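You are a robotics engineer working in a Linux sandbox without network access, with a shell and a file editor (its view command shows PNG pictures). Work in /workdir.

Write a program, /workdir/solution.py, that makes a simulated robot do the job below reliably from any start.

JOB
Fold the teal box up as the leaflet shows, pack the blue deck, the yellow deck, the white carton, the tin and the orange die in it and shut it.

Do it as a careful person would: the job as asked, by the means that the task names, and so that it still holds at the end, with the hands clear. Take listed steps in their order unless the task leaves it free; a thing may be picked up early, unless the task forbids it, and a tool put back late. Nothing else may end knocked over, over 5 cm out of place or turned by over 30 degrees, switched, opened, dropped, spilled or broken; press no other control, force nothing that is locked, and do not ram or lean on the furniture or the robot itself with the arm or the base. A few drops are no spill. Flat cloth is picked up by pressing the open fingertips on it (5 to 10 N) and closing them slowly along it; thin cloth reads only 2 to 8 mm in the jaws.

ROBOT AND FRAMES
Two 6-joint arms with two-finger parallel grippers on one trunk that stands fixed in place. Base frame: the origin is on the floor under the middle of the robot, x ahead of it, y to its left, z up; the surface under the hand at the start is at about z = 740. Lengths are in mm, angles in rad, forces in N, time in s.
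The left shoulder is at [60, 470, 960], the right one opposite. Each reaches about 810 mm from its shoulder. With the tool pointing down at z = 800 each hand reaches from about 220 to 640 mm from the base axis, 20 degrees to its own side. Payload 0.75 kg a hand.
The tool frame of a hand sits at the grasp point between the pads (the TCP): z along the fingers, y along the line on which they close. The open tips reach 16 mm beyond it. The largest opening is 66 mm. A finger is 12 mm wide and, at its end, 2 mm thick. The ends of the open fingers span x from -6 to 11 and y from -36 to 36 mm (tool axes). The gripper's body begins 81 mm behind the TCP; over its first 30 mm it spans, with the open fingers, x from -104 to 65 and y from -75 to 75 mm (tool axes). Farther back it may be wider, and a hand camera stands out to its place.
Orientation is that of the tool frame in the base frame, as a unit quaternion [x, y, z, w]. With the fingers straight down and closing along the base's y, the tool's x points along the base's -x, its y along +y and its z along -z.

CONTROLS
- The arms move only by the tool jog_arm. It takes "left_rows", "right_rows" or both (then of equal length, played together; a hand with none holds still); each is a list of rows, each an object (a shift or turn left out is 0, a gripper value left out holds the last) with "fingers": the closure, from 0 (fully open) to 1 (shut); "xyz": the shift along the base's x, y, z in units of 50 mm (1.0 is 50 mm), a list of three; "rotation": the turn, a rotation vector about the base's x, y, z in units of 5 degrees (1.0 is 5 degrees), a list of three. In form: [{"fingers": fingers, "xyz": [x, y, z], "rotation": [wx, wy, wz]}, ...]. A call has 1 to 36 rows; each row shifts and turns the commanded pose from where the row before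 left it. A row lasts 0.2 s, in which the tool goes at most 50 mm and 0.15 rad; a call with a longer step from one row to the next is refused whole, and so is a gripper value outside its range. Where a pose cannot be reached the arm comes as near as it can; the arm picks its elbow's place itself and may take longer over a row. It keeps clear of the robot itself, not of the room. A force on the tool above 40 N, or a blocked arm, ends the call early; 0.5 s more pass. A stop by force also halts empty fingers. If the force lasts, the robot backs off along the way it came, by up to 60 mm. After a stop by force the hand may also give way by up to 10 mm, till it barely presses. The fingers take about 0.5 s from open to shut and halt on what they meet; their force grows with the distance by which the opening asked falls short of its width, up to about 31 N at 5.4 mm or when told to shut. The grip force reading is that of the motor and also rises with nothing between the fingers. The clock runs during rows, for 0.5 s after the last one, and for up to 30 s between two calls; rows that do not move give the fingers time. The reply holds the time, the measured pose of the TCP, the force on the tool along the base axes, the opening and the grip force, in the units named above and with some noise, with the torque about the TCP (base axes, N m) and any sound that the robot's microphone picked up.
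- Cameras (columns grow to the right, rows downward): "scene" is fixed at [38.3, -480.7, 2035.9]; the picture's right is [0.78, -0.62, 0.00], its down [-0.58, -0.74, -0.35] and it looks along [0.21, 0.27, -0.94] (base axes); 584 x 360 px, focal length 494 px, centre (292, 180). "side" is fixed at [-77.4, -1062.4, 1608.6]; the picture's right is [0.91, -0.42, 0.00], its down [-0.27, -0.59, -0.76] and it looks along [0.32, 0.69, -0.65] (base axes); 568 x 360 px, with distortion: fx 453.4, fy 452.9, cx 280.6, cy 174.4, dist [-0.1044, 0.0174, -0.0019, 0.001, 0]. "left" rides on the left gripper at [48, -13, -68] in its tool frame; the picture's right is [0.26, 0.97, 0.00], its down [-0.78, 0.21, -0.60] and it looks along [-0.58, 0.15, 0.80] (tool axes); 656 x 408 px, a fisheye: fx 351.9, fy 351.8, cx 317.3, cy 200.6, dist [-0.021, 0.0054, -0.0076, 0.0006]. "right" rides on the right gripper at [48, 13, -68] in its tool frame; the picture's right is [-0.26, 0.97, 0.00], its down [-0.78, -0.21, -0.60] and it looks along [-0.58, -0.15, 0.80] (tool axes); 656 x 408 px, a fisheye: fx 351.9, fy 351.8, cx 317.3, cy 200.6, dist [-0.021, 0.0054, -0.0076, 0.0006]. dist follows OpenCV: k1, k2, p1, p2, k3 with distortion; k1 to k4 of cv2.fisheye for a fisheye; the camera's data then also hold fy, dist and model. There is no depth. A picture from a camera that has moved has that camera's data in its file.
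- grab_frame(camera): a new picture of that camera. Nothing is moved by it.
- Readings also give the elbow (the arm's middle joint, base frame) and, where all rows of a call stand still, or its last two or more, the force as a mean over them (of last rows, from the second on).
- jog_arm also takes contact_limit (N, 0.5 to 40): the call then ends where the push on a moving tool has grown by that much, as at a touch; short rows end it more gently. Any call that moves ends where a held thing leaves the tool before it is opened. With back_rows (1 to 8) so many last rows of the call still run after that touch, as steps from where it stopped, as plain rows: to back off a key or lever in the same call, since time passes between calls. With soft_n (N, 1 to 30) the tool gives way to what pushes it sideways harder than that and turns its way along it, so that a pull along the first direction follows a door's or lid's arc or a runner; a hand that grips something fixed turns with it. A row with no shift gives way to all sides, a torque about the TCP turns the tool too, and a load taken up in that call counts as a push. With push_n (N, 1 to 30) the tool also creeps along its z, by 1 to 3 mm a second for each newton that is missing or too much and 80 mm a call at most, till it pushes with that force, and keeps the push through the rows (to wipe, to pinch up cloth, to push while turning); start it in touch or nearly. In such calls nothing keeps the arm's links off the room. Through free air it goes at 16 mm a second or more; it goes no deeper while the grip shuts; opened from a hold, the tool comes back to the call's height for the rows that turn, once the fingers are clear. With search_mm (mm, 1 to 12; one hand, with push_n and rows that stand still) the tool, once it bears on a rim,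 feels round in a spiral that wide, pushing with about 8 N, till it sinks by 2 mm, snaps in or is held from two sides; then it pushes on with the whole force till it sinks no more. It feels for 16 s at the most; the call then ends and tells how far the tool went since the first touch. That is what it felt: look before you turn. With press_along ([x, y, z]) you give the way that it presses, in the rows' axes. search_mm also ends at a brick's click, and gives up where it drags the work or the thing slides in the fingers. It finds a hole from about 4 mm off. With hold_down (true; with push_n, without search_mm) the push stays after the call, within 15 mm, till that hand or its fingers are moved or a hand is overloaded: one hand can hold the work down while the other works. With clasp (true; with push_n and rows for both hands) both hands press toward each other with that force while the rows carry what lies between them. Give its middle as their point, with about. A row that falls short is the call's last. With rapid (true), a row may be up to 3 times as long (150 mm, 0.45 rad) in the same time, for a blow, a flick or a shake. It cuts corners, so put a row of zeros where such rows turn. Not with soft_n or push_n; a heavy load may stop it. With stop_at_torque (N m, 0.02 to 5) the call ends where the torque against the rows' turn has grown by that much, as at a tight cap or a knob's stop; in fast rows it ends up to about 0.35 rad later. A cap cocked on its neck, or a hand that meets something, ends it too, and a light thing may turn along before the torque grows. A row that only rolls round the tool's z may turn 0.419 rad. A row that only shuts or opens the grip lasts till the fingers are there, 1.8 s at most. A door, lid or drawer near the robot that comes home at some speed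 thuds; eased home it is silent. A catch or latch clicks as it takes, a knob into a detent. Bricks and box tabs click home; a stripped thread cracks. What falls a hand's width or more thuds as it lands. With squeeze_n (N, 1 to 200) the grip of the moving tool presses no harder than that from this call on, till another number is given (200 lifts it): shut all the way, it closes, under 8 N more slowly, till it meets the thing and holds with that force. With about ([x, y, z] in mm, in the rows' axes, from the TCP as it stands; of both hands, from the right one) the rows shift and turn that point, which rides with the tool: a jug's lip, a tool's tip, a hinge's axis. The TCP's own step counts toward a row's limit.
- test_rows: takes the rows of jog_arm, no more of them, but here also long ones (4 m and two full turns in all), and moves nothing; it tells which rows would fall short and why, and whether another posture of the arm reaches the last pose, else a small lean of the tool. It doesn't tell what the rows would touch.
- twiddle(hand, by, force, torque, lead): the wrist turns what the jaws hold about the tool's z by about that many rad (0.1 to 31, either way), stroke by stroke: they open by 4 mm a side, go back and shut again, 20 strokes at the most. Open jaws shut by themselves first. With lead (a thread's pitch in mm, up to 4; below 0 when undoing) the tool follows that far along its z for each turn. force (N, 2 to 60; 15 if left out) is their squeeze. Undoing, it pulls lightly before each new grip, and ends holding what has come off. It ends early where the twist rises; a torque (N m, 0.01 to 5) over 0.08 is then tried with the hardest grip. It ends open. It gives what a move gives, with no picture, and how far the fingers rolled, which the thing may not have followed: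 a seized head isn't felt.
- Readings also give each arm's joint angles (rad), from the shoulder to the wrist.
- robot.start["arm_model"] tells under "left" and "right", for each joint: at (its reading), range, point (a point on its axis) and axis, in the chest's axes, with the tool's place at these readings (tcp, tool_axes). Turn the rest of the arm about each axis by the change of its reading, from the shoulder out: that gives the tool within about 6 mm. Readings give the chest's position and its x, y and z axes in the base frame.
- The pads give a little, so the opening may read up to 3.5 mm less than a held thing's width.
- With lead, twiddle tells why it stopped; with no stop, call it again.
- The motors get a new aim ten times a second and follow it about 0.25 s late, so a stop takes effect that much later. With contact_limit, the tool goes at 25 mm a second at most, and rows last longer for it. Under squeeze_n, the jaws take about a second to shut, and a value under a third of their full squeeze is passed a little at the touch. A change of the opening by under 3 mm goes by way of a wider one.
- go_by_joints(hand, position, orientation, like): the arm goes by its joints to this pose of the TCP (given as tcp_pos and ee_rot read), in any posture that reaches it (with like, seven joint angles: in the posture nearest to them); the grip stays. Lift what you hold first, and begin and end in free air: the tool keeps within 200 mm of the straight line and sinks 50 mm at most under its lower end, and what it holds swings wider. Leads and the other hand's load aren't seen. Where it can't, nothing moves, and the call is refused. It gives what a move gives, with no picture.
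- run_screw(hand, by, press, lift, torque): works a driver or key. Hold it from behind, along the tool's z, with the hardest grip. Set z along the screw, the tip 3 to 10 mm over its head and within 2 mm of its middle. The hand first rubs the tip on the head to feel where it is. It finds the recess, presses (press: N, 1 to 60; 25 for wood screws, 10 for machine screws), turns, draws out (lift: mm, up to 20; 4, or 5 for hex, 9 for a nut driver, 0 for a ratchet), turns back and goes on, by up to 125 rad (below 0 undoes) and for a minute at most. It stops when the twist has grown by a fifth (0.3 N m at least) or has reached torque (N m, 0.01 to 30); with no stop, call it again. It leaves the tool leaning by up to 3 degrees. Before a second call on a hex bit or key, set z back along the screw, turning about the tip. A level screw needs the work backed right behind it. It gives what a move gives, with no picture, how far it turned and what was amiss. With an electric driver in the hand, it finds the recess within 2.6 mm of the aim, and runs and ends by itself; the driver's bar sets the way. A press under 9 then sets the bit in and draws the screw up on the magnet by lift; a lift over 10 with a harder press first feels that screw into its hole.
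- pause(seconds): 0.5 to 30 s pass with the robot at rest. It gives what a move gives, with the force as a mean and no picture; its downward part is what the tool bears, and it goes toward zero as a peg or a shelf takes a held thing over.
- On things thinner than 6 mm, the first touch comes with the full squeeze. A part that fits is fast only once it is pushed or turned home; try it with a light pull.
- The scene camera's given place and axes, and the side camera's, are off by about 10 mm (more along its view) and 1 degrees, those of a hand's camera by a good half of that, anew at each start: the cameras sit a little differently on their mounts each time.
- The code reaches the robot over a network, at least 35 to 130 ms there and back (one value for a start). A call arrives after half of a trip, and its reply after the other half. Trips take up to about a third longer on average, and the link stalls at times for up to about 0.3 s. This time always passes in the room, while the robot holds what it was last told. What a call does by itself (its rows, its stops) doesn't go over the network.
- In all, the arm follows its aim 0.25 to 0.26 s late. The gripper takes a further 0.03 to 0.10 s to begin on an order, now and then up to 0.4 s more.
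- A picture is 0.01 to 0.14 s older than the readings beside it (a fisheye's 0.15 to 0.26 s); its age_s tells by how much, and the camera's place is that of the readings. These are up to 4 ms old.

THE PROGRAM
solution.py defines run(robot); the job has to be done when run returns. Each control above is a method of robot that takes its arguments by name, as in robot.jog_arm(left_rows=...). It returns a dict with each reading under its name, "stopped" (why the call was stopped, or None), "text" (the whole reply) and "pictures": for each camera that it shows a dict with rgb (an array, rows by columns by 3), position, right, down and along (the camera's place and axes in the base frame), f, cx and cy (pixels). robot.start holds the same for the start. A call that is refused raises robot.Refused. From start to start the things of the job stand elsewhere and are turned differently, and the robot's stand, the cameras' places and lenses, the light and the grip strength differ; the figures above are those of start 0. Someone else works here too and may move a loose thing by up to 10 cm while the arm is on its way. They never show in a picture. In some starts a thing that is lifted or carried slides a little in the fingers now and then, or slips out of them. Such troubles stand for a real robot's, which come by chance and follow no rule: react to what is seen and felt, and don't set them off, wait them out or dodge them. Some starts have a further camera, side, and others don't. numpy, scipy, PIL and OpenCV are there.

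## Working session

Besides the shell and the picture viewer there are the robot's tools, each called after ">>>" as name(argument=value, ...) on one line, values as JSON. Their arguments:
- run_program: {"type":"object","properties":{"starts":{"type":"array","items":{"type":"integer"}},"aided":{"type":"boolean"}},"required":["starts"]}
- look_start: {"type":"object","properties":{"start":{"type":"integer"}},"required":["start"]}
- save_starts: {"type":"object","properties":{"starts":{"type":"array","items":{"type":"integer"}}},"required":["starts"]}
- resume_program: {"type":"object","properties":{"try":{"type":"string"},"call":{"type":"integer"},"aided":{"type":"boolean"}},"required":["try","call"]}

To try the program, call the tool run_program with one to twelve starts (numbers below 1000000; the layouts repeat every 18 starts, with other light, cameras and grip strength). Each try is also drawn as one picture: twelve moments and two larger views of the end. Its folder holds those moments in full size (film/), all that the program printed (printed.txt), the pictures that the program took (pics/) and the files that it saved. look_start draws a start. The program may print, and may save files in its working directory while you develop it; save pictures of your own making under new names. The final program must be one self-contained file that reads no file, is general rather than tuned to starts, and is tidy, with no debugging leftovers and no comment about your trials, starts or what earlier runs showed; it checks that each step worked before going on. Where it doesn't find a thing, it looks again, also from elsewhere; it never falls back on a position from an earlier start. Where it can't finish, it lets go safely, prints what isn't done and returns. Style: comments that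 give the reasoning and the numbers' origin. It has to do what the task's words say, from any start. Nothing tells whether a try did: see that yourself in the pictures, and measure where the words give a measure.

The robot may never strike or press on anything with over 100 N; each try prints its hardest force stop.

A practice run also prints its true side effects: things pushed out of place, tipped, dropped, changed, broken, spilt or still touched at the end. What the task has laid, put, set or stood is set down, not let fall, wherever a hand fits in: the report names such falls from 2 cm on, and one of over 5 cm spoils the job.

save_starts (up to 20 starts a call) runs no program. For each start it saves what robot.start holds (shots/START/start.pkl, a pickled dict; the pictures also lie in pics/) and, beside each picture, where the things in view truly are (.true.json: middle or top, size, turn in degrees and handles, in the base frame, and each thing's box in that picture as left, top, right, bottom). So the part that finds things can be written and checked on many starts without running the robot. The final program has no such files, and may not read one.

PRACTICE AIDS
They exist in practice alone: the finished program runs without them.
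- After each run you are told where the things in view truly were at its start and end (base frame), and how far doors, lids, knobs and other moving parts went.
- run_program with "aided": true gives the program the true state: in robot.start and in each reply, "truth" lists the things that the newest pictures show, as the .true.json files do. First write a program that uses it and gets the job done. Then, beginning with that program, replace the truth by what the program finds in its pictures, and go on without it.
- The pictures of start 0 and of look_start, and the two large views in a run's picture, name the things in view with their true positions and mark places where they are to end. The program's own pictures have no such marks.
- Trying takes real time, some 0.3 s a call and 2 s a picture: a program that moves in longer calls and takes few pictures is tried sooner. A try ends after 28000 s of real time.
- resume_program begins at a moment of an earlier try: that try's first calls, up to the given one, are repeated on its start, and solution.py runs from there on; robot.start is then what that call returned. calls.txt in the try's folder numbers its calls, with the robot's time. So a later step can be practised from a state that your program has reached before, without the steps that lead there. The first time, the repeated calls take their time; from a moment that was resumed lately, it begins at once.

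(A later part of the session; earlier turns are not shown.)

>>> run_program(starts=[1,2,3,5,6,7,8,9,10,12,13,15], aided=true)

```text
start 1: the program ran to its end; ended at 583 s after 171 calls; force stops 0; side effects: none; picture: runs/069_start1/film.png
truly, at the start (base frame, mm): teal box middle [392.0, -216.0, 741.0], turned 156.0 degrees; blue deck middle [422.0, 70.0, 758.0], turned -176.0 degrees; teal box inside top [391.0, -218.0, 743.0], turned 156.0 degrees; yellow deck middle [326.0, 68.0, 758.0], turned 177.0 degrees; white carton middle [324.0, 168.0, 762.0], turned -174.0 degrees; tin middle [420.0, 170.0, 761.0], turned -179.0 degrees; orange die middle [370.0, 259.0, 761.0], turned -165.0 degrees; red parts board middle [372.0, 164.0, 744.0], turned -179.0 degrees; teal box right side middle [284.0, -168.0, 741.0], turned to 0.0 degrees (shut 90.0, open 0.0); teal box right front ear middle [327.0, -72.0, 741.0], turned to -0.0 degrees (shut 90.0, open 0.0); teal box right back ear middle [242.0, -262.0, 741.0], turned to 0.0 degrees (shut 90.0, open 0.0); teal box front wall middle [434.0, -122.0, 741.0], turned to -0.0 degrees (shut 90.0, open 0.0); teal box wall top middle [444.0, -100.0, 741.0], turned to -0.0 degrees (shut 90.0, open 0.0); teal box inner wall middle [454.0, -77.0, 741.0], turned to 0.0 degrees (shut 90.0, open 0.0); teal box back wall middle [349.0, -311.0, 741.0], turned to -0.0 degrees (shut 90.0, open 0.0); teal box right lid wing middle [209.0, -358.0, 741.0], turned to 0.0 degrees (shut 90.0, open 0.0)
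truly, at the end (base frame, mm): teal box middle [388.0, -216.0, 741.0], turned 142.0 degrees; blue deck middle [422.0, 70.0, 758.0], turned -176.0 degrees; teal box inside top [387.0, -218.0, 743.0], turned 142.0 degrees; yellow deck middle [326.0, 68.0, 758.0], turned 177.0 degrees; white carton middle [324.0, 168.0, 762.0], turned -174.0 degrees; tin middle [420.0, 170.0, 761.0], turned -179.0 degrees; orange die middle [370.0, 259.0, 761.0], turned -165.0 degrees; teal box left side middle [482.0, -289.0, 742.0], turned to 0.2 degrees (shut 90.0, open 0.0); teal box left back ear middle [418.0, -370.0, 742.0], turned to 0.2 degrees (shut 90.0, open 0.0); teal box left front ear middle [546.0, -206.0, 742.0], turned to 0.0 degrees (shut 90.0, open 0.0); teal box back wall middle [325.0, -298.0, 742.0], turned to 0.0 degrees (shut 90.0, open 0.0); teal box front wall middle [452.0, -135.0, 742.0], turned to 0.1 degrees (shut 90.0, open 0.0); teal box wall top middle [467.0, -115.0, 742.0], turned to 0.0 degrees (shut 90.0, open 0.0); teal box left lid wing middle [349.0, -444.0, 742.0], turned to 0.2 degrees (shut 90.0, open 0.0); teal box inner wall middle [482.0, -96.0, 742.0], turned to -0.0 degrees (shut 90.0, open 0.0); teal box lid middle [265.0, -375.0, 742.0], turned to -0.0 degrees (shut 90.0, open 0.0)
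truly, parts that move: teal box right side turns from 90 (shut) to 0 (open) degrees: 0 at the start, 0 to 0 on the way, 0 at the end; teal box right front ear turns from 90 (shut) to 0 (open) degrees: -0 at the start, -0 to -0 on the way, -0 at the end; teal box right back ear turns from 90 (shut) to 0 (open) degrees: 0 at the start, 0 to 0 on the way, 0 at the end; teal box front wall turns from 90 (shut) to 0 (open) degrees: -0 at the start, -0 to 0.2 on the way, 0.1 at the end; teal box wall top turns from 90 (shut) to 0 (open) degrees: -0 at the start, -0 to -0 on the way, 0 at the end; teal box inner wall turns from 90 (shut) to 0 (open) degrees: 0 at the start, 0 to 0 on the way, -0 at the end; teal box back wall turns from 90 (shut) to 0 (open) degrees: -0 at the start, -0 to 0.1 on the way, 0 at the end; teal box right lid wing turns from 90 (shut) to 0 (open) degrees: 0 at the start, 0 to 0 on the way, 0 at the end
FAILED side_walls a side wall would not stay up

start 2: the program ran to its end; ended at 1179 s after 396 calls; force stops 0; side effects: none; picture: runs/069_start2/film.png
truly, at the start (base frame, mm): teal box middle [419.0, -180.0, 741.0], turned 177.0 degrees; blue deck middle [484.0, 151.0, 758.0], turned -87.0 degrees; teal box inside top [418.0, -182.0, 743.0], turned 177.0 degrees; yellow deck middle [483.0, 55.0, 758.0], turned -94.0 degrees; white carton middle [383.0, 56.0, 762.0], turned -85.0 degrees; tin middle [384.0, 152.0, 761.0], turned -90.0 degrees; orange die middle [293.0, 104.0, 761.0], turned -76.0 degrees; red parts board middle [388.0, 104.0, 744.0], turned -90.0 degrees; teal box right side middle [301.0, -174.0, 741.0], turned to 0.0 degrees (shut 90.0, open 0.0); teal box inner wall middle [427.0, -28.0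, 741.0], turned to 0.0 degrees (shut 90.0, open 0.0); teal box right front ear middle [306.0, -69.0, 741.0], turned to -0.0 degrees (shut 90.0, open 0.0); teal box wall top middle [425.0, -52.0, 741.0], turned to -0.0 degrees (shut 90.0, open 0.0); teal box front wall middle [424.0, -77.0, 741.0], turned to -0.0 degrees (shut 90.0, open 0.0); teal box right back ear middle [295.0, -276.0, 741.0], turned to 0.0 degrees (shut 90.0, open 0.0); teal box back wall middle [413.0, -283.0, 741.0], turned to -0.0 degrees (shut 90.0, open 0.0); teal box left side middle [537.0, -187.0, 741.0], turned to 0.0 degrees (shut 90.0, open 0.0)
truly, at the end (base frame, mm): teal box middle [348.0, -92.0, 741.0], turned -180.0 degrees; blue deck middle [384.0, -131.0, 752.0], turned -179.0 degrees; teal box inside top [348.0, -94.0, 743.0], turned -180.0 degrees; yellow deck middle [316.0, -132.0, 752.0], turned -180.0 degrees; white carton middle [399.0, -61.0, 756.0], turned -180.0 degrees; tin middle [301.0, -65.0, 755.0], turned -118.0 degrees; orange die middle [351.0, -70.0, 755.0], turned -90.0 degrees; yellow t-shirt middle [656.0, -684.0, 776.0]; blue wash tub middle [648.0, -688.0, 762.0], turned 90.0 degrees
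truly, parts that move: teal box right side turns from 90 (shut) to 0 (open) degrees: 0 at the start, 0 to 139.9 on the way, 89.3 at the end; teal box inner wall turns from 90 (shut) to 0 (open) degrees: 0 at the start, 0 to 109.4 on the way, 97.7 at the end; teal box right front ear turns from 90 (shut) to 0 (open) degrees: -0 at the start, -10.7 to 137.6 on the way, 89.5 at the end; teal box wall top turns from 90 (shut) to 0 (open) degrees: -0 at the start, -0 to 97.2 on the way, 81.2 at the end; teal box front wall turns from 90 (shut) to 0 (open) degrees: -0 at the start, -0 to 91.5 on the way, 89.4 at the end; teal box right back ear turns from 90 (shut) to 0 (open) degrees: 0 at the start, -10.7 to 155 on the way, 89.3 at the end; teal box back wall turns from 90 (shut) to 0 (open) degrees: -0 at the start, -1 to 90.7 on the way, 87.3 at the end; teal box left side turns from 90 (shut) to 0 (open) degrees: 0 at the start, 0 to 140.3 on the way, 89.3 at the end

start 3: the program ran to its end; ended at 1083 s after 380 calls; force stops 0; side effects: none; picture: runs/069_start3/film.png
truly, at the start (base frame, mm): teal box middle [432.0, -218.0, 741.0], turned 163.0 degrees; blue deck middle [347.0, 252.0, 758.0], turned 4.0 degrees; teal box inside top [431.0, -219.0, 743.0], turned 163.0 degrees; yellow deck middle [443.0, 254.0, 758.0], turned -3.0 degrees; white carton middle [444.0, 154.0, 762.0], turned 6.0 degrees; tin middle [348.0, 152.0, 761.0], turned 1.0 degrees; orange die middle [397.0, 63.0, 761.0], turned 15.0 degrees; teal box right side middle [319.0, -183.0, 741.0], turned to 0.0 degrees (shut 90.0, open 0.0); teal box right front ear middle [350.0, -82.0, 741.0], turned to -0.0 degrees (shut 90.0, open 0.0); red parts board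 middle [396.0, 158.0, 744.0], turned 1.0 degrees; teal box right back ear middle [289.0, -281.0, 741.0], turned to 0.0 degrees (shut 90.0, open 0.0); teal box front wall middle [462.0, -119.0, 741.0], turned to -0.0 degrees (shut 90.0, open 0.0); teal box wall top middle [470.0, -95.0, 741.0], turned to -0.0 degrees (shut 90.0, open 0.0); teal box inner wall middle [477.0, -72.0, 741.0], turned to 0.0 degrees (shut 90.0, open 0.0); teal box back wall middle [401.0, -316.0, 741.0], turned to -0.0 degrees (shut 90.0, open 0.0); teal box right lid wing middle [268.0, -381.0, 741.0], turned to 0.0 degrees (shut 90.0, open 0.0)
truly, at the end (base frame, mm): teal box middle [363.0, -89.0, 741.0], turned -178.0 degrees; blue deck middle [401.0, -128.0, 752.0], turned 2.0 degrees; teal box inside top [363.0, -91.0, 743.0], turned -178.0 degrees; yellow deck middle [328.0, -124.0, 752.0], turned 2.0 degrees; white carton middle [412.0, -58.0, 756.0], turned 1.0 degrees; tin middle [316.0, -61.0, 755.0], turned -27.0 degrees; orange die middle [366.0, -63.0, 755.0], turned 2.0 degrees
truly, parts that move: teal box right side turns from 90 (shut) to 0 (open) degrees: 0 at the start, 0 to 138.7 on the way, 89.2 at the end; teal box right front ear turns from 90 (shut) to 0 (open) degrees: -0 at the start, -8.5 to 128.3 on the way, 89.5 at the end; teal box right back ear turns from 90 (shut) to 0 (open) degrees: 0 at the start, -8.5 to 154.7 on the way, 89.5 at the end; teal box front wall turns from 90 (shut) to 0 (open) degrees: -0 at the start, -0.1 to 91.1 on the way, 89.4 at the end; teal box wall top turns from 90 (shut) to 0 (open) degrees: -0 at the start, -0 to 96.5 on the way, 80.4 at the end; teal box inner wall turns from 90 (shut) to 0 (open) degrees: 0 at the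 start, 0 to 108.6 on the way, 98.5 at the end; teal box back wall turns from 90 (shut) to 0 (open) degrees: -0 at the start, -1 to 90.7 on the way, 87.1 at the end; teal box right lid wing turns from 90 (shut) to 0 (open) degrees: 0 at the start, 0 to 156.4 on the way, 87.4 at the end

start 5: the program ran to its end; ended at 1316 s after 448 calls; force stops 0; side effects: none; picture: runs/069_start5/film.png
truly, at the start (base frame, mm): teal box middle [368.0, -314.0, 741.0], turned -178.0 degrees; blue deck middle [468.0, -48.0, 758.0], turned -175.0 degrees; teal box inside top [368.0, -316.0, 743.0], turned -178.0 degrees; yellow deck middle [372.0, -52.0, 758.0], turned 178.0 degrees; white carton middle [368.0, 48.0, 762.0], turned -173.0 degrees; tin middle [464.0, 52.0, 761.0], turned -178.0 degrees; orange die middle [412.0, 140.0, 761.0], turned -164.0 degrees; red parts board middle [416.0, 45.0, 744.0], turned -178.0 degrees; teal box front wall middle [364.0, -211.0, 741.0], turned to -0.0 degrees (shut 90.0, open 0.0); teal box wall top middle [363.0, -186.0, 741.0], turned to -0.0 degrees (shut 90.0, open 0.0); teal box inner wall middle [362.0, -162.0, 741.0], turned to 0.0 degrees (shut 90.0, open 0.0); teal box right front ear middle [246.0, -214.0, 741.0], turned to -0.0 degrees (shut 90.0, open 0.0); teal box left front ear middle [481.0, -204.0, 741.0], turned to -0.0 degrees (shut 90.0, open 0.0); teal box right side middle [250.0, -319.0, 741.0], turned to 0.0 degrees (shut 90.0, open 0.0); teal box left side middle [486.0, -309.0, 741.0], turned to 0.0 degrees (shut 90.0, open 0.0); teal box back wall middle [372.0, -417.0, 741.0], turned to -0.0 degrees (shut 90.0, open 0.0)
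truly, at the end (base frame, mm): teal box middle [361.0, -198.0, 741.0], turned -179.0 degrees; blue deck middle [397.0, -234.0, 752.0], turned -179.0 degrees; teal box inside top [361.0, -200.0, 743.0], turned -179.0 degrees; yellow deck middle [325.0, -230.0, 752.0], turned -178.0 degrees; white carton middle [414.0, -167.0, 756.0], turned -180.0 degrees; tin middle [316.0, -168.0, 755.0], turned 150.0 degrees; orange die middle [365.0, -167.0, 755.0], turned -179.0 degrees; teal box right back ear middle [290.0, -278.0, 763.0], turned to 89.3 degrees (shut 90.0, open 0.0); teal box back wall middle [363.0, -281.0, 763.0], turned to 87.1 degrees (shut 90.0, open 0.0); teal box left back ear middle [435.0, -275.0, 763.0], turned to 89.3 degrees (shut 90.0, open 0.0); teal box lid middle [361.0, -205.0, 784.0], turned to 93.5 degrees (shut 90.0, open 0.0); teal box right lid wing middle [268.0, -204.0, 767.0], turned to 87.4 degrees (shut 90.0, open 0.0)
truly, parts that move: teal box front wall turns from 90 (shut) to 0 (open) degrees: -0 at the start, -0 to 91.5 on the way, 89.4 at the end; teal box wall top turns from 90 (shut) to 0 (open) degrees: -0 at the start, -0 to 96.8 on the way, 82.9 at the end; teal box inner wall turns from 90 (shut) to 0 (open) degrees: 0 at the start, 0 to 109.4 on the way, 96.1 at the end; teal box right front ear turns from 90 (shut) to 0 (open) degrees: -0 at the start, -7.2 to 137.2 on the way, 89.5 at the end; teal box left front ear turns from 90 (shut) to 0 (open) degrees: -0 at the start, -8.7 to 125 on the way, 89.5 at the end; teal box right side turns from 90 (shut) to 0 (open) degrees: 0 at the start, 0 to 139.5 on the way, 89.6 at the end; teal box left side turns from 90 (shut) to 0 (open) degrees: 0 at the start, 0 to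 140.3 on the way, 89.2 at the end; teal box back wall turns from 90 (shut) to 0 (open) degrees: -0 at the start, -1.1 to 90.8 on the way, 87.1 at the end

start 6: the program ran to its end; ended at 617 s after 197 calls; force stops 0; side effects: none; picture: runs/069_start6/film.png
truly, at the start (base frame, mm): teal box middle [324.0, -101.0, 741.0], turned -179.0 degrees; blue deck middle [464.0, 252.0, 758.0], turned -83.0 degrees; teal box inside top [324.0, -103.0, 743.0], turned -179.0 degrees; yellow deck middle [470.0, 157.0, 758.0], turned -90.0 degrees; white carton middle [370.0, 150.0, 762.0], turned -81.0 degrees; tin middle [364.0, 246.0, 761.0], turned -86.0 degrees; orange die middle [277.0, 192.0, 761.0], turned -72.0 degrees; teal box front wall middle [322.0, 2.0, 741.0], turned to -0.0 degrees (shut 90.0, open 0.0); teal box wall top middle [322.0, 27.0, 741.0], turned to -0.0 degrees (shut 90.0, open 0.0); teal box inner wall middle [322.0, 51.0, 741.0], turned to 0.0 degrees (shut 90.0, open 0.0); teal box left side middle [442.0, -99.0, 741.0], turned to 0.0 degrees (shut 90.0, open 0.0); teal box left front ear middle [440.0, 6.0, 741.0], turned to -0.0 degrees (shut 90.0, open 0.0); teal box right side middle [206.0, -103.0, 741.0], turned to 0.0 degrees (shut 90.0, open 0.0); teal box right front ear middle [204.0, 2.0, 741.0], turned to -0.0 degrees (shut 90.0, open 0.0); teal box back wall middle [325.0, -204.0, 741.0], turned to -0.0 degrees (shut 90.0, open 0.0); teal box left back ear middle [443.0, -202.0, 741.0], turned to 0.0 degrees (shut 90.0, open 0.0)
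truly, at the end (base frame, mm): teal box middle [383.0, -105.0, 741.0], turned 168.0 degrees; blue deck middle [464.0, 252.0, 758.0], turned -83.0 degrees; teal box inside top [383.0, -107.0, 743.0], turned 168.0 degrees; yellow deck middle [470.0, 157.0, 758.0], turned -90.0 degrees; white carton middle [370.0, 150.0, 762.0], turned -81.0 degrees; tin middle [364.0, 246.0, 761.0], turned -86.0 degrees; orange die middle [277.0, 192.0, 761.0], turned -72.0 degrees; teal box left side middle [499.0, -130.0, 742.0], turned to 0.2 degrees (shut 90.0, open 0.0); teal box left back ear middle [477.0, -230.0, 742.0], turned to 0.3 degrees (shut 90.0, open 0.0); box leaflet middle [632.0, -144.0, 873.0], turned -95.0 degrees; teal box left front ear middle [521.0, -27.0, 742.0], turned to 0.1 degrees (shut 90.0, open 0.0); teal box back wall middle [362.0, -206.0, 742.0], turned to 0.0 degrees (shut 90.0, open 0.0); teal box front wall middle [405.0, -4.0, 742.0], turned to 0.0 degrees (shut 90.0, open 0.0); teal box wall top middle [410.0, 20.0, 742.0], turned to -0.0 degrees (shut 90.0, open 0.0); teal box left lid wing middle [447.0, -328.0, 742.0], turned to 0.1 degrees (shut 90.0, open 0.0); teal box inner wall middle [415.0, 44.0, 742.0], turned to -0.0 degrees (shut 90.0, open 0.0)
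truly, parts that move: teal box front wall turns from 90 (shut) to 0 (open) degrees: -0 at the start, -0 to 0.3 on the way, 0 at the end; teal box wall top turns from 90 (shut) to 0 (open) degrees: -0 at the start, -0 to -0 on the way, -0 at the end; teal box inner wall turns from 90 (shut) to 0 (open) degrees: 0 at the start, 0 to 0 on the way, -0 at the end; teal box left side turns from 90 (shut) to 0 (open) degrees: 0 at the start, 0 to 0.4 on the way, 0.2 at the end; teal box left front ear turns from 90 (shut) to 0 (open) degrees: -0 at the start, -0 to 0.1 on the way, 0.1 at the end; teal box right side turns from 90 (shut) to 0 (open) degrees: 0 at the start, 0 to 0.3 on the way, 0.3 at the end; teal box right front ear turns from 90 (shut) to 0 (open) degrees: -0 at the start, -0 to -0 on the way, -0 at the end; teal box back wall turns from 90 (shut) to 0 (open) degrees: -0 at the start, -0 to 0.1 on the way, 0 at the end
FAILED side_walls a side wall would not stay up

start 7: the program ran to its end; ended at 1289 s after 441 calls; force stops 1, the hardest at 40 N; side effects: none; picture: runs/069_start7/film.png
truly, at the start (base frame, mm): teal box middle [459.0, -159.0, 741.0], turned -173.0 degrees; blue deck middle [506.0, 202.0, 758.0], turned -86.0 degrees; teal box inside top [459.0, -161.0, 743.0], turned -173.0 degrees; yellow deck middle [507.0, 106.0, 758.0], turned -93.0 degrees; white carton middle [407.0, 104.0, 762.0], turned -84.0 degrees; tin middle [406.0, 200.0, 761.0], turned -89.0 degrees; orange die middle [316.0, 151.0, 761.0], turned -75.0 degrees; teal box right side middle [342.0, -173.0, 741.0], turned to 0.0 degrees (shut 90.0, open 0.0); teal box right front ear middle [330.0, -68.0, 741.0], turned to -0.0 degrees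 (shut 90.0, open 0.0); teal box front wall middle [447.0, -56.0, 741.0], turned to -0.0 degrees (shut 90.0, open 0.0); red parts board middle [411.0, 153.0, 744.0], turned -89.0 degrees; teal box right back ear middle [354.0, -275.0, 741.0], turned to 0.0 degrees (shut 90.0, open 0.0); teal box wall top middle [444.0, -32.0, 741.0], turned to -0.0 degrees (shut 90.0, open 0.0); teal box inner wall middle [441.0, -8.0, 741.0], turned to 0.0 degrees (shut 90.0, open 0.0); teal box back wall middle [471.0, -262.0, 741.0], turned to -0.0 degrees (shut 90.0, open 0.0); teal box left side middle [577.0, -145.0, 741.0], turned to 0.0 degrees (shut 90.0, open 0.0)
truly, at the end (base frame, mm): teal box middle [345.0, -52.0, 741.0], turned -179.0 degrees; blue deck middle [386.0, -91.0, 752.0], turned -179.0 degrees; teal box inside top [345.0, -54.0, 743.0], turned -179.0 degrees; yellow deck middle [315.0, -90.0, 752.0], turned -179.0 degrees; white carton middle [399.0, -19.0, 756.0], turned -177.0 degrees; tin middle [301.0, -23.0, 755.0], turned -119.0 degrees; orange die middle [350.0, -26.0, 755.0], turned -88.0 degrees; yellow t-shirt middle [656.0, -634.0, 776.0]; blue wash tub middle [648.0, -638.0, 762.0], turned 90.0 degrees
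truly, parts that move: teal box right side turns from 90 (shut) to 0 (open) degrees: 0 at the start, 0 to 139.9 on the way, 89.1 at the end; teal box right front ear turns from 90 (shut) to 0 (open) degrees: -0 at the start, -7.9 to 134.6 on the way, 89.5 at the end; teal box front wall turns from 90 (shut) to 0 (open) degrees: -0 at the start, -0 to 91.4 on the way, 89.4 at the end; teal box right back ear turns from 90 (shut) to 0 (open) degrees: 0 at the start, -8.2 to 155.8 on the way, 89.3 at the end; teal box wall top turns from 90 (shut) to 0 (open) degrees: -0 at the start, -0 to 97.7 on the way, 81.6 at the end; teal box inner wall turns from 90 (shut) to 0 (open) degrees: 0 at the start, 0 to 109.3 on the way, 97.3 at the end; teal box back wall turns from 90 (shut) to 0 (open) degrees: -0 at the start, -1.4 to 90.7 on the way, 87.2 at the end; teal box left side turns from 90 (shut) to 0 (open) degrees: 0 at the start, 0 to 140.9 on the way, 89.1 at the end

start 8: the program ran to its end; ended at 1114 s after 402 calls; force stops 2, the hardest at 40 N; side effects: none; picture: runs/069_start8/film.png
truly, at the start (base frame, mm): teal box middle [404.0, -155.0, 741.0], turned -165.0 degrees; blue deck middle [535.0, 201.0, 758.0], turned -88.0 degrees; teal box inside top [404.0, -157.0, 743.0], turned -165.0 degrees; yellow deck middle [534.0, 105.0, 758.0], turned -95.0 degrees; white carton middle [434.0, 106.0, 762.0], turned -86.0 degrees; tin middle [435.0, 202.0, 761.0], turned -91.0 degrees; orange die middle [344.0, 155.0, 761.0], turned -77.0 degrees; teal box right side middle [290.0, -186.0, 741.0], turned to 0.0 degrees (shut 90.0, open 0.0); teal box back wall middle [430.0, -255.0, 741.0], turned to -0.0 degrees (shut 90.0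, open 0.0); teal box front wall middle [377.0, -55.0, 741.0], turned to -0.0 degrees (shut 90.0, open 0.0); teal box wall top middle [371.0, -31.0, 741.0], turned to -0.0 degrees (shut 90.0, open 0.0); teal box right back ear middle [316.0, -285.0, 741.0], turned to 0.0 degrees (shut 90.0, open 0.0); teal box left side middle [518.0, -125.0, 741.0], turned to 0.0 degrees (shut 90.0, open 0.0); teal box right front ear middle [263.0, -84.0, 741.0], turned to -0.0 degrees (shut 90.0, open 0.0); teal box inner wall middle [364.0, -8.0, 741.0], turned to 0.0 degrees (shut 90.0, open 0.0); teal box left back ear middle [544.0, -224.0, 741.0], turned to 0.0 degrees (shut 90.0, open 0.0)
truly, at the end (base frame, mm): teal box middle [348.0, -59.0, 741.0], turned 179.0 degrees; blue deck middle [389.0, -98.0, 752.0], turned 178.0 degrees; teal box inside top [348.0, -61.0, 743.0], turned 179.0 degrees; yellow deck middle [312.0, -99.0, 752.0], turned 179.0 degrees; white carton middle [400.0, -29.0, 756.0], turned 178.0 degrees; tin middle [305.0, -32.0, 755.0], turned -119.0 degrees; orange die middle [355.0, -35.0, 755.0], turned -92.0 degrees
truly, parts that move: teal box right side turns from 90 (shut) to 0 (open) degrees: 0 at the start, 0 to 139.8 on the way, 89.1 at the end; teal box back wall turns from 90 (shut) to 0 (open) degrees: -0 at the start, -1.6 to 90.7 on the way, 87 at the end; teal box front wall turns from 90 (shut) to 0 (open) degrees: -0 at the start, -0 to 91.3 on the way, 89.4 at the end; teal box wall top turns from 90 (shut) to 0 (open) degrees: -0 at the start, -0 to 97.6 on the way, 81.5 at the end; teal box right back ear turns from 90 (shut) to 0 (open) degrees: 0 at the start, -8.1 to 152.2 on the way, 89.3 at the end; teal box left side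 turns from 90 (shut) to 0 (open) degrees: 0 at the start, 0 to 140.8 on the way, 89.1 at the end; teal box right front ear turns from 90 (shut) to 0 (open) degrees: -0 at the start, -7.8 to 135.1 on the way, 89.5 at the end; teal box inner wall turns from 90 (shut) to 0 (open) degrees: 0 at the start, 0 to 109.2 on the way, 97.4 at the end

start 9: the program ran to its end; ended at 1185 s after 431 calls; force stops 0; side effects: none; picture: runs/069_start9/film.png
truly, at the start (base frame, mm): teal box middle [399.0, -183.0, 741.0], turned -162.0 degrees; blue deck middle [493.0, 206.0, 758.0], turned -87.0 degrees; teal box inside top [399.0, -184.0, 743.0], turned -162.0 degrees; yellow deck middle [493.0, 110.0, 758.0], turned -94.0 degrees; white carton middle [393.0, 110.0, 762.0], turned -85.0 degrees; tin middle [393.0, 206.0, 761.0], turned -90.0 degrees; orange die middle [303.0, 158.0, 761.0], turned -76.0 degrees; red parts board middle [398.0, 158.0, 744.0], turned -90.0 degrees; teal box right front ear middle [255.0, -118.0, 741.0], turned to -0.0 degrees (shut 90.0, open 0.0); teal box inner wall middle [353.0, -37.0, 741.0], turned to 0.0 degrees (shut 90.0, open 0.0); teal box wall top middle [360.0, -60.0, 741.0], turned to -0.0 degrees (shut 90.0, open 0.0); teal box front wall middle [368.0, -84.0, 741.0], turned to -0.0 degrees (shut 90.0, open 0.0); red t-shirt middle [640.0, 374.0, 776.0]; teal box right side middle [286.0, -218.0, 741.0], turned to 0.0 degrees (shut 90.0, open 0.0); white wash tub middle [648.0, 378.0, 762.0], turned 90.0 degrees; teal box left front ear middle [480.0, -47.0, 741.0], turned to -0.0 degrees (shut 90.0, open 0.0)
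truly, at the end (base frame, mm): teal box middle [352.0, -58.0, 741.0], turned 179.0 degrees; blue deck middle [391.0, -97.0, 752.0], turned 179.0 degrees; teal box inside top [352.0, -59.0, 743.0], turned 179.0 degrees; yellow deck middle [320.0, -95.0, 752.0], turned 179.0 degrees; white carton middle [401.0, -31.0, 756.0], turned 179.0 degrees; tin middle [303.0, -26.0, 755.0], turned -119.0 degrees; orange die middle [353.0, -31.0, 755.0], turned -90.0 degrees; yellow t-shirt middle [656.0, -634.0, 776.0]; blue wash tub middle [648.0, -638.0, 762.0], turned 90.0 degrees
truly, parts that move: teal box right front ear turns from 90 (shut) to 0 (open) degrees: -0 at the start, -7.6 to 134.6 on the way, 89.5 at the end; teal box inner wall turns from 90 (shut) to 0 (open) degrees: 0 at the start, 0 to 109.2 on the way, 96.7 at the end; teal box wall top turns from 90 (shut) to 0 (open) degrees: -0 at the start, -0 to 97.9 on the way, 82.3 at the end; teal box front wall turns from 90 (shut) to 0 (open) degrees: -0 at the start, -0.2 to 91.4 on the way, 89.4 at the end; teal box right side turns from 90 (shut) to 0 (open) degrees: 0 at the start, 0 to 139.7 on the way, 89.3 at the end; teal box left front ear turns from 90 (shut) to 0 (open) degrees: -0 at the start, -10.4 to 129 on the way, 89.5 at the end; teal box right lid wing turns from 90 (shut) to 0 (open) degrees: 0 at the start, 0 to 160.9 on the way, 92.6 at the end; teal box lid flap turns from 90 (shut) to 0 (open) degrees: 0 at the start, -16.2 to 102.7 on the way, 86.3 at the end

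start 10: the program ran to its end; ended at 1248 s after 424 calls; force stops 0; side effects: none; picture: runs/069_start10/film.png
truly, at the start (base frame, mm): teal box middle [450.0, -134.0, 741.0], turned -172.0 degrees; blue deck middle [593.0, 206.0, 758.0], turned -87.0 degrees; teal box inside top [451.0, -136.0, 743.0], turned -172.0 degrees; yellow deck middle [593.0, 110.0, 758.0], turned -94.0 degrees; white carton middle [493.0, 110.0, 762.0], turned -85.0 degrees; tin middle [493.0, 206.0, 761.0], turned -90.0 degrees; orange die middle [403.0, 158.0, 761.0], turned -76.0 degrees; teal box right front ear middle [318.0, -47.0, 741.0], turned to -0.0 degrees (shut 90.0, open 0.0); teal box right side middle [333.0, -151.0, 741.0], turned to 0.0 degrees (shut 90.0, open 0.0); teal box front wall middle [435.0, -32.0, 741.0], turned to -0.0 degrees (shut 90.0, open 0.0); teal box wall top middle [432.0, -7.0, 741.0], turned to -0.0 degrees (shut 90.0, open 0.0); teal box inner wall middle [428.0, 17.0, 741.0], turned to 0.0 degrees (shut 90.0, open 0.0); teal box right back ear middle [349.0, -253.0, 741.0], turned to 0.0 degrees (shut 90.0, open 0.0); teal box back wall middle [465.0, -236.0, 741.0], turned to -0.0 degrees (shut 90.0, open 0.0); red parts board middle [498.0, 158.0, 744.0], turned -90.0 degrees; teal box left front ear middle [552.0, -13.0, 741.0], turned to -0.0 degrees (shut 90.0, open 0.0)
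truly, at the end (base frame, mm): teal box middle [339.0, -63.0, 741.0], turned 180.0 degrees; blue deck middle [380.0, -100.0, 752.0], turned 178.0 degrees; teal box inside top [339.0, -64.0, 743.0], turned 180.0 degrees; yellow deck middle [306.0, -101.0, 752.0], turned 180.0 degrees; white carton middle [392.0, -28.0, 756.0], turned 179.0 degrees; tin middle [296.0, -35.0, 755.0], turned -119.0 degrees; orange die middle [403.0, 158.0, 761.0], turned -76.0 degrees; teal box lid flap middle [339.0, -296.0, 881.0], turned to 55.9 degrees (shut 90.0, open 0.0); teal box left lid wing middle [436.0, -231.0, 829.0], turned to 71.6 degrees (shut 90.0, open 0.0); teal box lid middle [339.0, -238.0, 815.0], turned to 3.5 degrees (shut 90.0, open 0.0); teal box right lid wing middle [247.0, -230.0, 830.0], turned to 89.1 degrees (shut 90.0, open 0.0); teal box back wall middle [339.0, -162.0, 754.0], turned to 35.9 degrees (shut 90.0, open 0.0); teal box left back ear middle [412.0, -141.0, 763.0], turned to 89.1 degrees (shut 90.0, open 0.0); teal box right back ear middle [267.0, -140.0, 763.0], turned to 91.3 degrees (shut 90.0, open 0.0); teal box left side middle [436.0, -63.0, 763.0], turned to 88.7 degrees (shut 90.0, open 0.0); teal box right side middle [242.0, -62.0, 763.0], turned to 89.1 degrees (shut 90.0, open 0.0)
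truly, parts that move: teal box right front ear turns from 90 (shut) to 0 (open) degrees: -0 at the start, -8.3 to 138.5 on the way, 89.5 at the end; teal box right side turns from 90 (shut) to 0 (open) degrees: 0 at the start, 0 to 140.1 on the way, 89.1 at the end; teal box front wall turns from 90 (shut) to 0 (open) degrees: -0 at the start, -0 to 91.5 on the way, 89.4 at the end; teal box wall top turns from 90 (shut) to 0 (open) degrees: -0 at the start, -0 to 97.7 on the way, 81.1 at the end; teal box inner wall turns from 90 (shut) to 0 (open) degrees: 0 at the start, 0 to 110.2 on the way, 97.8 at the end; teal box right back ear turns from 90 (shut) to 0 (open) degrees: 0 at the start, -8.6 to 155.8 on the way, 91.3 at the end; teal box back wall turns from 90 (shut) to 0 (open) degrees: -0 at the start, -1.5 to 40.2 on the way, 35.9 at the end; teal box left front ear turns from 90 (shut) to 0 (open) degrees: -0 at the start, -9.2 to 129.1 on the way, 89.5 at the end
FAILED pack the tin can't be found

start 12: the program ran to its end; ended at 1172 s after 405 calls; force stops 0; side effects: none; picture: runs/069_start12/film.png
truly, at the start (base frame, mm): teal box middle [396.0, -99.0, 741.0], turned 172.0 degrees; blue deck middle [479.0, 253.0, 758.0], turned -84.0 degrees; teal box inside top [396.0, -100.0, 743.0], turned 172.0 degrees; yellow deck middle [485.0, 157.0, 758.0], turned -91.0 degrees; white carton middle [385.0, 151.0, 762.0], turned -82.0 degrees; tin middle [379.0, 247.0, 761.0], turned -87.0 degrees; orange die middle [292.0, 194.0, 761.0], turned -73.0 degrees; red parts board middle [387.0, 199.0, 744.0], turned -87.0 degrees; teal box right side middle [279.0, -81.0, 741.0], turned to 0.0 degrees (shut 90.0, open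 0.0); teal box right front ear middle [295.0, 23.0, 741.0], turned to -0.0 degrees (shut 90.0, open 0.0); teal box inner wall middle [419.0, 52.0, 741.0], turned to 0.0 degrees (shut 90.0, open 0.0); teal box right back ear middle [264.0, -183.0, 741.0], turned to 0.0 degrees (shut 90.0, open 0.0); teal box wall top middle [415.0, 28.0, 741.0], turned to -0.0 degrees (shut 90.0, open 0.0); teal box front wall middle [411.0, 3.0, 741.0], turned to -0.0 degrees (shut 90.0, open 0.0); teal box back wall middle [381.0, -201.0, 741.0], turned to -0.0 degrees (shut 90.0, open 0.0); teal box right lid wing middle [259.0, -285.0, 741.0], turned to 0.0 degrees (shut 90.0, open 0.0)
truly, at the end (base frame, mm): teal box middle [351.0, -54.0, 741.0], turned -179.0 degrees; blue deck middle [390.0, -92.0, 752.0], turned -180.0 degrees; teal box inside top [351.0, -55.0, 743.0], turned -179.0 degrees; yellow deck middle [319.0, -87.0, 752.0], turned 180.0 degrees; white carton middle [400.0, -24.0, 756.0], turned -180.0 degrees; tin middle [305.0, -25.0, 755.0], turned -117.0 degrees; orange die middle [353.0, -27.0, 755.0], turned -91.0 degrees; yellow t-shirt middle [661.0, -586.0, 776.0]; blue wash tub middle [655.0, -590.0, 762.0], turned 89.0 degrees; red t-shirt middle [640.0, 424.0, 776.0]; white wash tub middle [648.0, 428.0, 762.0], turned 90.0 degrees
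truly, parts that move: teal box right side turns from 90 (shut) to 0 (open) degrees: 0 at the start, 0 to 140.6 on the way, 89.2 at the end; teal box right front ear turns from 90 (shut) to 0 (open) degrees: -0 at the start, -9.4 to 138 on the way, 89.5 at the end; teal box inner wall turns from 90 (shut) to 0 (open) degrees: 0 at the start, 0 to 110 on the way, 98.4 at the end; teal box right back ear turns from 90 (shut) to 0 (open) degrees: 0 at the start, -9.7 to 153.5 on the way, 89.8 at the end; teal box wall top turns from 90 (shut) to 0 (open) degrees: -0 at the start, -0 to 97.2 on the way, 80.5 at the end; teal box front wall turns from 90 (shut) to 0 (open) degrees: -0 at the start, -0 to 91.5 on the way, 89.4 at the end; teal box back wall turns from 90 (shut) to 0 (open) degrees: -0 at the start, -0.9 to 90.7 on the way, 87.2 at the end; teal box right lid wing turns from 90 (shut) to 0 (open) degrees: 0 at the start, 0 to 160.1 on the way, 89.5 at the end

start 13: the program ran to its end; ended at 1296 s after 447 calls; force stops 1, the hardest at 40 N; side effects: none; picture: runs/069_start13/film.png
truly, at the start (base frame, mm): teal box middle [342.0, -179.0, 741.0], turned -155.0 degrees; blue deck middle [495.0, 199.0, 758.0], turned -87.0 degrees; teal box inside top [342.0, -181.0, 743.0], turned -155.0 degrees; yellow deck middle [495.0, 103.0, 758.0], turned -94.0 degrees; white carton middle [395.0, 103.0, 762.0], turned -85.0 degrees; tin middle [395.0, 199.0, 761.0], turned -90.0 degrees; orange die middle [305.0, 151.0, 761.0], turned -76.0 degrees; teal box front wall middle [297.0, -86.0, 741.0], turned to -0.0 degrees (shut 90.0, open 0.0); teal box wall top middle [287.0, -64.0, 741.0], turned to -0.0 degrees (shut 90.0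, open 0.0); teal box inner wall middle [276.0, -42.0, 741.0], turned to 0.0 degrees (shut 90.0, open 0.0); teal box left front ear middle [403.0, -34.0, 741.0], turned to -0.0 degrees (shut 90.0, open 0.0); teal box left side middle [448.0, -129.0, 741.0], turned to 0.0 degrees (shut 90.0, open 0.0); teal box right front ear middle [190.0, -135.0, 741.0], turned to -0.0 degrees (shut 90.0, open 0.0); teal box right side middle [235.0, -230.0, 741.0], turned to 0.0 degrees (shut 90.0, open 0.0); teal box back wall middle [386.0, -273.0, 741.0], turned to -0.0 degrees (shut 90.0, open 0.0); red parts board middle [400.0, 151.0, 744.0], turned -90.0 degrees
truly, at the end (base frame, mm): teal box middle [349.0, -58.0, 741.0], turned 179.0 degrees; blue deck middle [391.0, -99.0, 752.0], turned 178.0 degrees; teal box inside top [349.0, -60.0, 743.0], turned 179.0 degrees; yellow deck middle [316.0, -95.0, 752.0], turned 179.0 degrees; white carton middle [401.0, -31.0, 756.0], turned -180.0 degrees; tin middle [302.0, -28.0, 755.0], turned -120.0 degrees; orange die middle [352.0, -36.0, 755.0], turned -90.0 degrees; yellow t-shirt middle [656.0, -634.0, 776.0]; blue wash tub middle [648.0, -638.0, 762.0], turned 90.0 degrees
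truly, parts that move: teal box front wall turns from 90 (shut) to 0 (open) degrees: -0 at the start, -0 to 91.5 on the way, 89.4 at the end; teal box wall top turns from 90 (shut) to 0 (open) degrees: -0 at the start, -0 to 97.8 on the way, 81.3 at the end; teal box inner wall turns from 90 (shut) to 0 (open) degrees: 0 at the start, 0 to 109.3 on the way, 97.6 at the end; teal box left front ear turns from 90 (shut) to 0 (open) degrees: -0 at the start, -9.4 to 132.2 on the way, 89.5 at the end; teal box left side turns from 90 (shut) to 0 (open) degrees: 0 at the start, 0 to 140.6 on the way, 89.1 at the end; teal box right front ear turns from 90 (shut) to 0 (open) degrees: -0 at the start, -8.2 to 138.8 on the way, 89.5 at the end; teal box right side turns from 90 (shut) to 0 (open) degrees: 0 at the start, 0 to 140 on the way, 89.2 at the end; teal box back wall turns from 90 (shut) to 0 (open) degrees: -0 at the start, -1.7 to 90.7 on the way, 87.1 at the end

start 15: the program ran to its end; ended at 1562 s after 521 calls; force stops 4, the hardest at 44 N; side effects: none; picture: runs/069_start15/film.png
truly, at the start (base frame, mm): teal box middle [357.0, -189.0, 741.0], turned 145.0 degrees; blue deck middle [301.0, 286.0, 758.0], turned 4.0 degrees; teal box inside top [356.0, -190.0, 743.0], turned 145.0 degrees; yellow deck middle [397.0, 288.0, 758.0], turned -3.0 degrees; white carton middle [399.0, 188.0, 762.0], turned 6.0 degrees; tin middle [303.0, 186.0, 761.0], turned 1.0 degrees; orange die middle [353.0, 97.0, 761.0], turned 15.0 degrees; teal box right front ear middle [319.0, -35.0, 741.0], turned to 0.0 degrees (shut 90.0, open 0.0); teal box right side middle [259.0, -122.0, 741.0], turned to 0.0 degrees (shut 90.0, open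 0.0); teal box front wall middle [415.0, -103.0, 741.0], turned to -0.0 degrees (shut 90.0, open 0.0); teal box wall top middle [429.0, -83.0, 741.0], turned to -0.0 degrees (shut 90.0, open 0.0); teal box inner wall middle [443.0, -63.0, 741.0], turned to 0.0 degrees (shut 90.0, open 0.0); teal box right back ear middle [201.0, -206.0, 741.0], turned to 0.0 degrees (shut 90.0, open 0.0); teal box back wall middle [298.0, -274.0, 741.0], turned to -0.0 degrees (shut 90.0, open 0.0); red parts board middle [351.0, 192.0, 744.0], turned 1.0 degrees; teal box left front ear middle [513.0, -169.0, 741.0], turned to -0.0 degrees (shut 90.0, open 0.0)
truly, at the end (base frame, mm): teal box middle [345.0, -6.0, 741.0], turned 178.0 degrees; blue deck middle [386.0, -42.0, 752.0], turned 6.0 degrees; teal box inside top [345.0, -8.0, 743.0], turned 178.0 degrees; yellow deck middle [312.0, -46.0, 752.0], turned -5.0 degrees; white carton middle [396.0, 25.0, 756.0], turned 0.0 degrees; tin middle [300.0, 24.0, 755.0], turned -31.0 degrees; orange die middle [349.0, 19.0, 755.0], turned -2.0 degrees; teal box lid flap middle [346.0, 63.0, 801.0], turned to 86.7 degrees (shut 90.0, open 0.0); teal box back wall middle [342.0, -89.0, 763.0], turned to 85.7 degrees (shut 90.0, open 0.0); teal box lid middle [344.0, -16.0, 801.0], turned to 81.9 degrees (shut 90.0, open 0.0); teal box right back ear middle [270.0, -83.0, 763.0], turned to 89.2 degrees (shut 90.0, open 0.0); teal box wall top middle [347.0, 73.0, 784.0], turned to 93.5 degrees (shut 90.0, open 0.0); teal box left back ear middle [415.0, -86.0, 763.0], turned to 89.2 degrees (shut 90.0, open 0.0); teal box right lid wing middle [252.0, -7.0, 785.0], turned to 87.2 degrees (shut 90.0, open 0.0); teal box inner wall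 middle [347.0, 69.0, 763.0], turned to 85.6 degrees (shut 90.0, open 0.0); teal box front wall middle [347.0, 76.0, 763.0], turned to 89.3 degrees (shut 90.0, open 0.0)
truly, parts that move: teal box right front ear turns from 90 (shut) to 0 (open) degrees: 0 at the start, -6.9 to 138.3 on the way, 89.5 at the end; teal box right side turns from 90 (shut) to 0 (open) degrees: 0 at the start, 0 to 139.4 on the way, 89.4 at the end; teal box front wall turns from 90 (shut) to 0 (open) degrees: -0 at the start, -0 to 91.5 on the way, 89.3 at the end; teal box wall top turns from 90 (shut) to 0 (open) degrees: -0 at the start, -0 to 93.5 on the way, 93.5 at the end; teal box inner wall turns from 90 (shut) to 0 (open) degrees: 0 at the start, 0 to 109.1 on the way, 85.6 at the end; teal box right back ear turns from 90 (shut) to 0 (open) degrees: 0 at the start, -7.2 to 154.3 on the way, 89.2 at the end; teal box back wall turns from 90 (shut) to 0 (open) degrees: -0 at the start, -1.3 to 90.6 on the way, 85.7 at the end; teal box left front ear turns from 90 (shut) to 0 (open) degrees: -0 at the start, -9.7 to 129.5 on the way, 89.5 at the end
FAILED shut the lid would not stay shut
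```

```bash
cd /workdir; for d in runs/069_*; do echo $d $(grep -o "== [a-z_]* [0-9]* t=[0-9]*" $d/trace.txt | awk '{print substr($2,1,5) $4}') $(grep FAILED $d/trace.txt); done; echo; cut -c1-230 runs/069_start1/trace.txt | tail -22;  cut -c1-230 runs/069_start6/trace.txt | tail -20
```

```text
runs/069_start1 calibt=57 make_t=57 FAILED a side wall would not stay up
runs/069_start10 calibt=56 make_t=56 side_t=463 earst=625 frontt=741 back_t=816 raiset=870 wingst=1069 flapt=1099 set_dt=1113 <tin 0.34 -45,29,0 e1,2,0 > <tin 0.40 -45,29,0 e1,2,0 > <tin 0.40 -45,29,0 e1,2,0 > <tin 0.46 -45,29,0 e1,2,0 > <tin 0.19 -45,29,0 e1,2,0 > <tin 0.03 -45,29,0 e1,2,0 > <tin 0.07 -45,29,0 e1,2,0 > <tin 0.39 -45,29,0 e1,2,0 > <tin 0.04 -45,29,0 e1,2,0 > <tin 0.03 -45,29,0 e1,2,0 > <tin 0.03 -45,29,0 e1,2,0 > <tin 0.43 -45,29,0 e1,2,0 > FAILED the tin can't be found
runs/069_start12 calibt=56 make_t=56 side_t=308 earst=462 frontt=596 back_t=672 raiset=728 wingst=878 flapt=910 set_dt=925 packt=1085 shutt=1158 finist=1171
runs/069_start13 calibt=55 make_t=55 side_t=417 earst=572 frontt=694 back_t=765 raiset=820 wingst=1032 flapt=1062 set_dt=1076 packt=1209 shutt=1282 finist=1296
runs/069_start15 calibt=53 make_t=53 side_t=632 earst=803 frontt=924 back_t=999 raiset=1053 wingst=1273 flapt=1303 set_dt=1317 packt=1432 FAILED the lid would not stay shut
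runs/069_start2 calibt=57 make_t=57 side_t=347 earst=502 frontt=621 back_t=698 raiset=750 wingst=886 flapt=916 set_dt=930 packt=1100 shutt=1166 finist=1179
runs/069_start3 calibt=55 make_t=55 side_t=280 earst=430 frontt=535 back_t=604 raiset=657 wingst=792 flapt=823 set_dt=837 packt=1001 shutt=1070 finist=1083
runs/069_start5 calibt=58 make_t=83 side_t=399 earst=546 frontt=659 back_t=736 raiset=791 wingst=1000 flapt=1031 set_dt=1046 packt=1173 shutt=1243 finist=1316
runs/069_start6 calibt=55 make_t=55 FAILED a side wall would not stay up
runs/069_start7 calibt=54 make_t=54 side_t=444 earst=597 frontt=715 back_t=788 raiset=842 wingst=1046 flapt=1079 set_dt=1093 packt=1201 shutt=1276 finist=1289
runs/069_start8 calibt=53 make_t=53 side_t=312 earst=471 frontt=592 back_t=665 raiset=723 wingst=867 flapt=897 set_dt=912 packt=1027 shutt=1102 finist=1114
runs/069_start9 calibt=56 make_t=56 side_t=358 earst=527 frontt=647 back_t=722 raiset=777 wingst=918 flapt=949 set_dt=963 packt=1104 shutt=1172 finist=1185

cal 9 1.7 scene 0.96 board [375.5 171.4] 20 <blue 0.89  e5,4,0 > <yell 0.82  e3,5,4 > <whit 0.87  e5,10,3 > <tin 0.86  e7,8,0 > <oran 0.72  e6,11,-6 > edge 230 == calibrate 25 t=57
== make_room 25 t=57
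[27r 110,-9,71 o66 SEE 1.00/658 dz-1 e-5,-7,-1 | 392,-216,-24 ]
.17/1 .14/3 .10/6 b6/0 [39r 116,-17,71 o66 SEE 0.99/532 dz-1 e-2,-4,-1 | 392,-217,-25 ]
.15/2 .12/5 b5/0 [48r 118,-14,74 o66 SEE 1.00/490 dz-1 e-2,-3,-1 | 392,-217,-26 ]
.14/5 .8/2 b7/0 [56r 115,-13,74 o66 SEE 0.98/513 dz-1 e-2,-3,-1 | 392,-217,-27 ]
.15/2 .8/2 b7/0 [64r 114,-12,74 o66 SEE 1.00/523 dz-1 e-2,-4,-1 | 392,-217,-28 ]
.15/1 .13/5 b3/0 [72r 120,-14,75 o66 SEE 0.98/503 dz-1 e-2,-4,-1 | 393,-216,-29 ]
.15/1 .11/3 b4/0 [81r 118,-12,73 o66 SEE 0.98/502 dz-1 e-2,-4,0 | 394,-216,-31 ]
.14/4 .12/4 b6/0 [89r 119,-13,73 o66 SEE 0.98/491 dz-1 e-2,-3,-1 | 395,-216,-31 ]
.15/4 .14/2 .10/2 b6/0 [101r 116,-12,74 o66 SEE 1.00/510 dz-1 e-2,-4,0 | 396,-217,-32 ]
.16/4 .13/4 b2/0 [109r 120,-13,75 o65 SEE 1.00/490 dz-1 e-1,-4,-1 | 396,-217,-33 ]
.16/4 .16/4 .12/4 b9/0 [122r 118,-11,78 o66 SEE 0.98/503 dz-1 e-1,-4,-1 | 393,-216,-34 ]
.16/1 .14/5 .11/4 b4/0 [134r 116,-11,74 o66 SEE 1.00/511 dz-1 e-2,-4,-1 | 393,-216,-35 ]
.16/4 .14/5 .12/2 b3/0 [147r 118,-13,75 o66 SEE 1.00/513 dz-1 e-2,-5,0 | 392,-216,-36 ]
.14/3 .14/3 .7/2 b8/0 [160r 111,-15,74 o66 SEE 1.00/553 dz-1 e-3,-5,0 | 391,-217,-37 ]
.14/4 .10/4 b6/0 [171r 115,-13,75 o66 SEE 1.00/529 dz-0 e0,-3,-1 | 388,-216,-38 ]
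FAILED a side wall would not stay up
== make_room 25 t=55
[27r 106,-7,65 o66 SEE 0.99/658 dz-1 e5,-6,0 | 324,-101,1 ]
[29r 4,-43,69 o66 SEE 0.93/1092 dz-1 e6,-5,0 | 324,-101,1 ]
[36r -40,-61,256 o66 SEE 0.99/842 dz-0 e7,-5,-1 | 367,-94,1 ]
[38r 112,-9,70 o66 SEE 0.98/617 dz0 e5,-6,-1 | 367,-94,1 ]
.14/3 .13/5 b3/0 [47r 120,-12,73 o66 SEE 0.99/535 dz-1 e5,-6,0 | 368,-95,0 ]
.16/0 .14/5 .12/3 b3/0 [60r 119,-11,74 o66 SEE 1.00/529 dz-1 e5,-4,0 | 371,-95,-1 ]
.15/2 .12/3 b7/0 [72r 121,-9,77 o66 SEE 0.98/507 dz-1 e5,-4,0 | 368,-96,-2 ]
.16/0 .14/6 .12/2 b3/0 [84r 119,-10,73 o66 SEE 0.99/539 dz-1 e5,-5,0 | 371,-96,-3 ]
.17/0 .14/4 .14/3 .11/3 b4/0 [96r 119,-11,75 o66 SEE 0.98/528 dz-1 e6,-4,0 | 372,-96,-4 ]
.16/0 .11/4 b4/0 [107r 117,-11,73 o66 SEE 0.99/538 dz-1 e5,-5,0 | 374,-97,-5 ]
.16/0 .15/0 .14/4 .11/6 b5/0 [121r 122,-8,76 o66 SEE 0.98/505 dz-1 e5,-4,0 | 376,-98,-6 ]
.15/0 .14/7 .11/2 b3/0 [131r 120,-10,74 o66 SEE 0.98/531 dz-1 e5,-5,0 | 376,-100,-7 ]
.17/0 .15/1 .12/4 b3/0 [144r 118,-11,74 o66 SEE 0.99/536 dz-1 e5,-5,0 | 378,-101,-8 ]
.16/3 .15/6 .9/5 b7/0 [157r 114,-11,72 o66 SEE 0.99/560 dz-1 e5,-5,0 | 377,-102,-9 ]
.16/2 .14/2 .11/2 b4/0 [170r 118,-11,73 o66 SEE 1.00/546 dz-1 e5,-5,0 | 378,-103,-10 ]
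.16/0 .15/7 .11/2 b9/0 [179r 118,-12,72 o66 SEE 1.00/552 dz-1 e5,-5,0 | 379,-103,-11 ]
.15/4 .14/2 .13/4 b2/0 [188r 119,-11,74 o66 SEE 0.98/528 dz-1 e5,-5,0 | 381,-104,-11 ]
.16/2 .13/4 .11/3 b4/0 [197r 118,-11,72 o66 SEE 0.99/540 dz-0 e5,-5,0 | 383,-105,-12 ]
FAILED a side wall would not stay up
```

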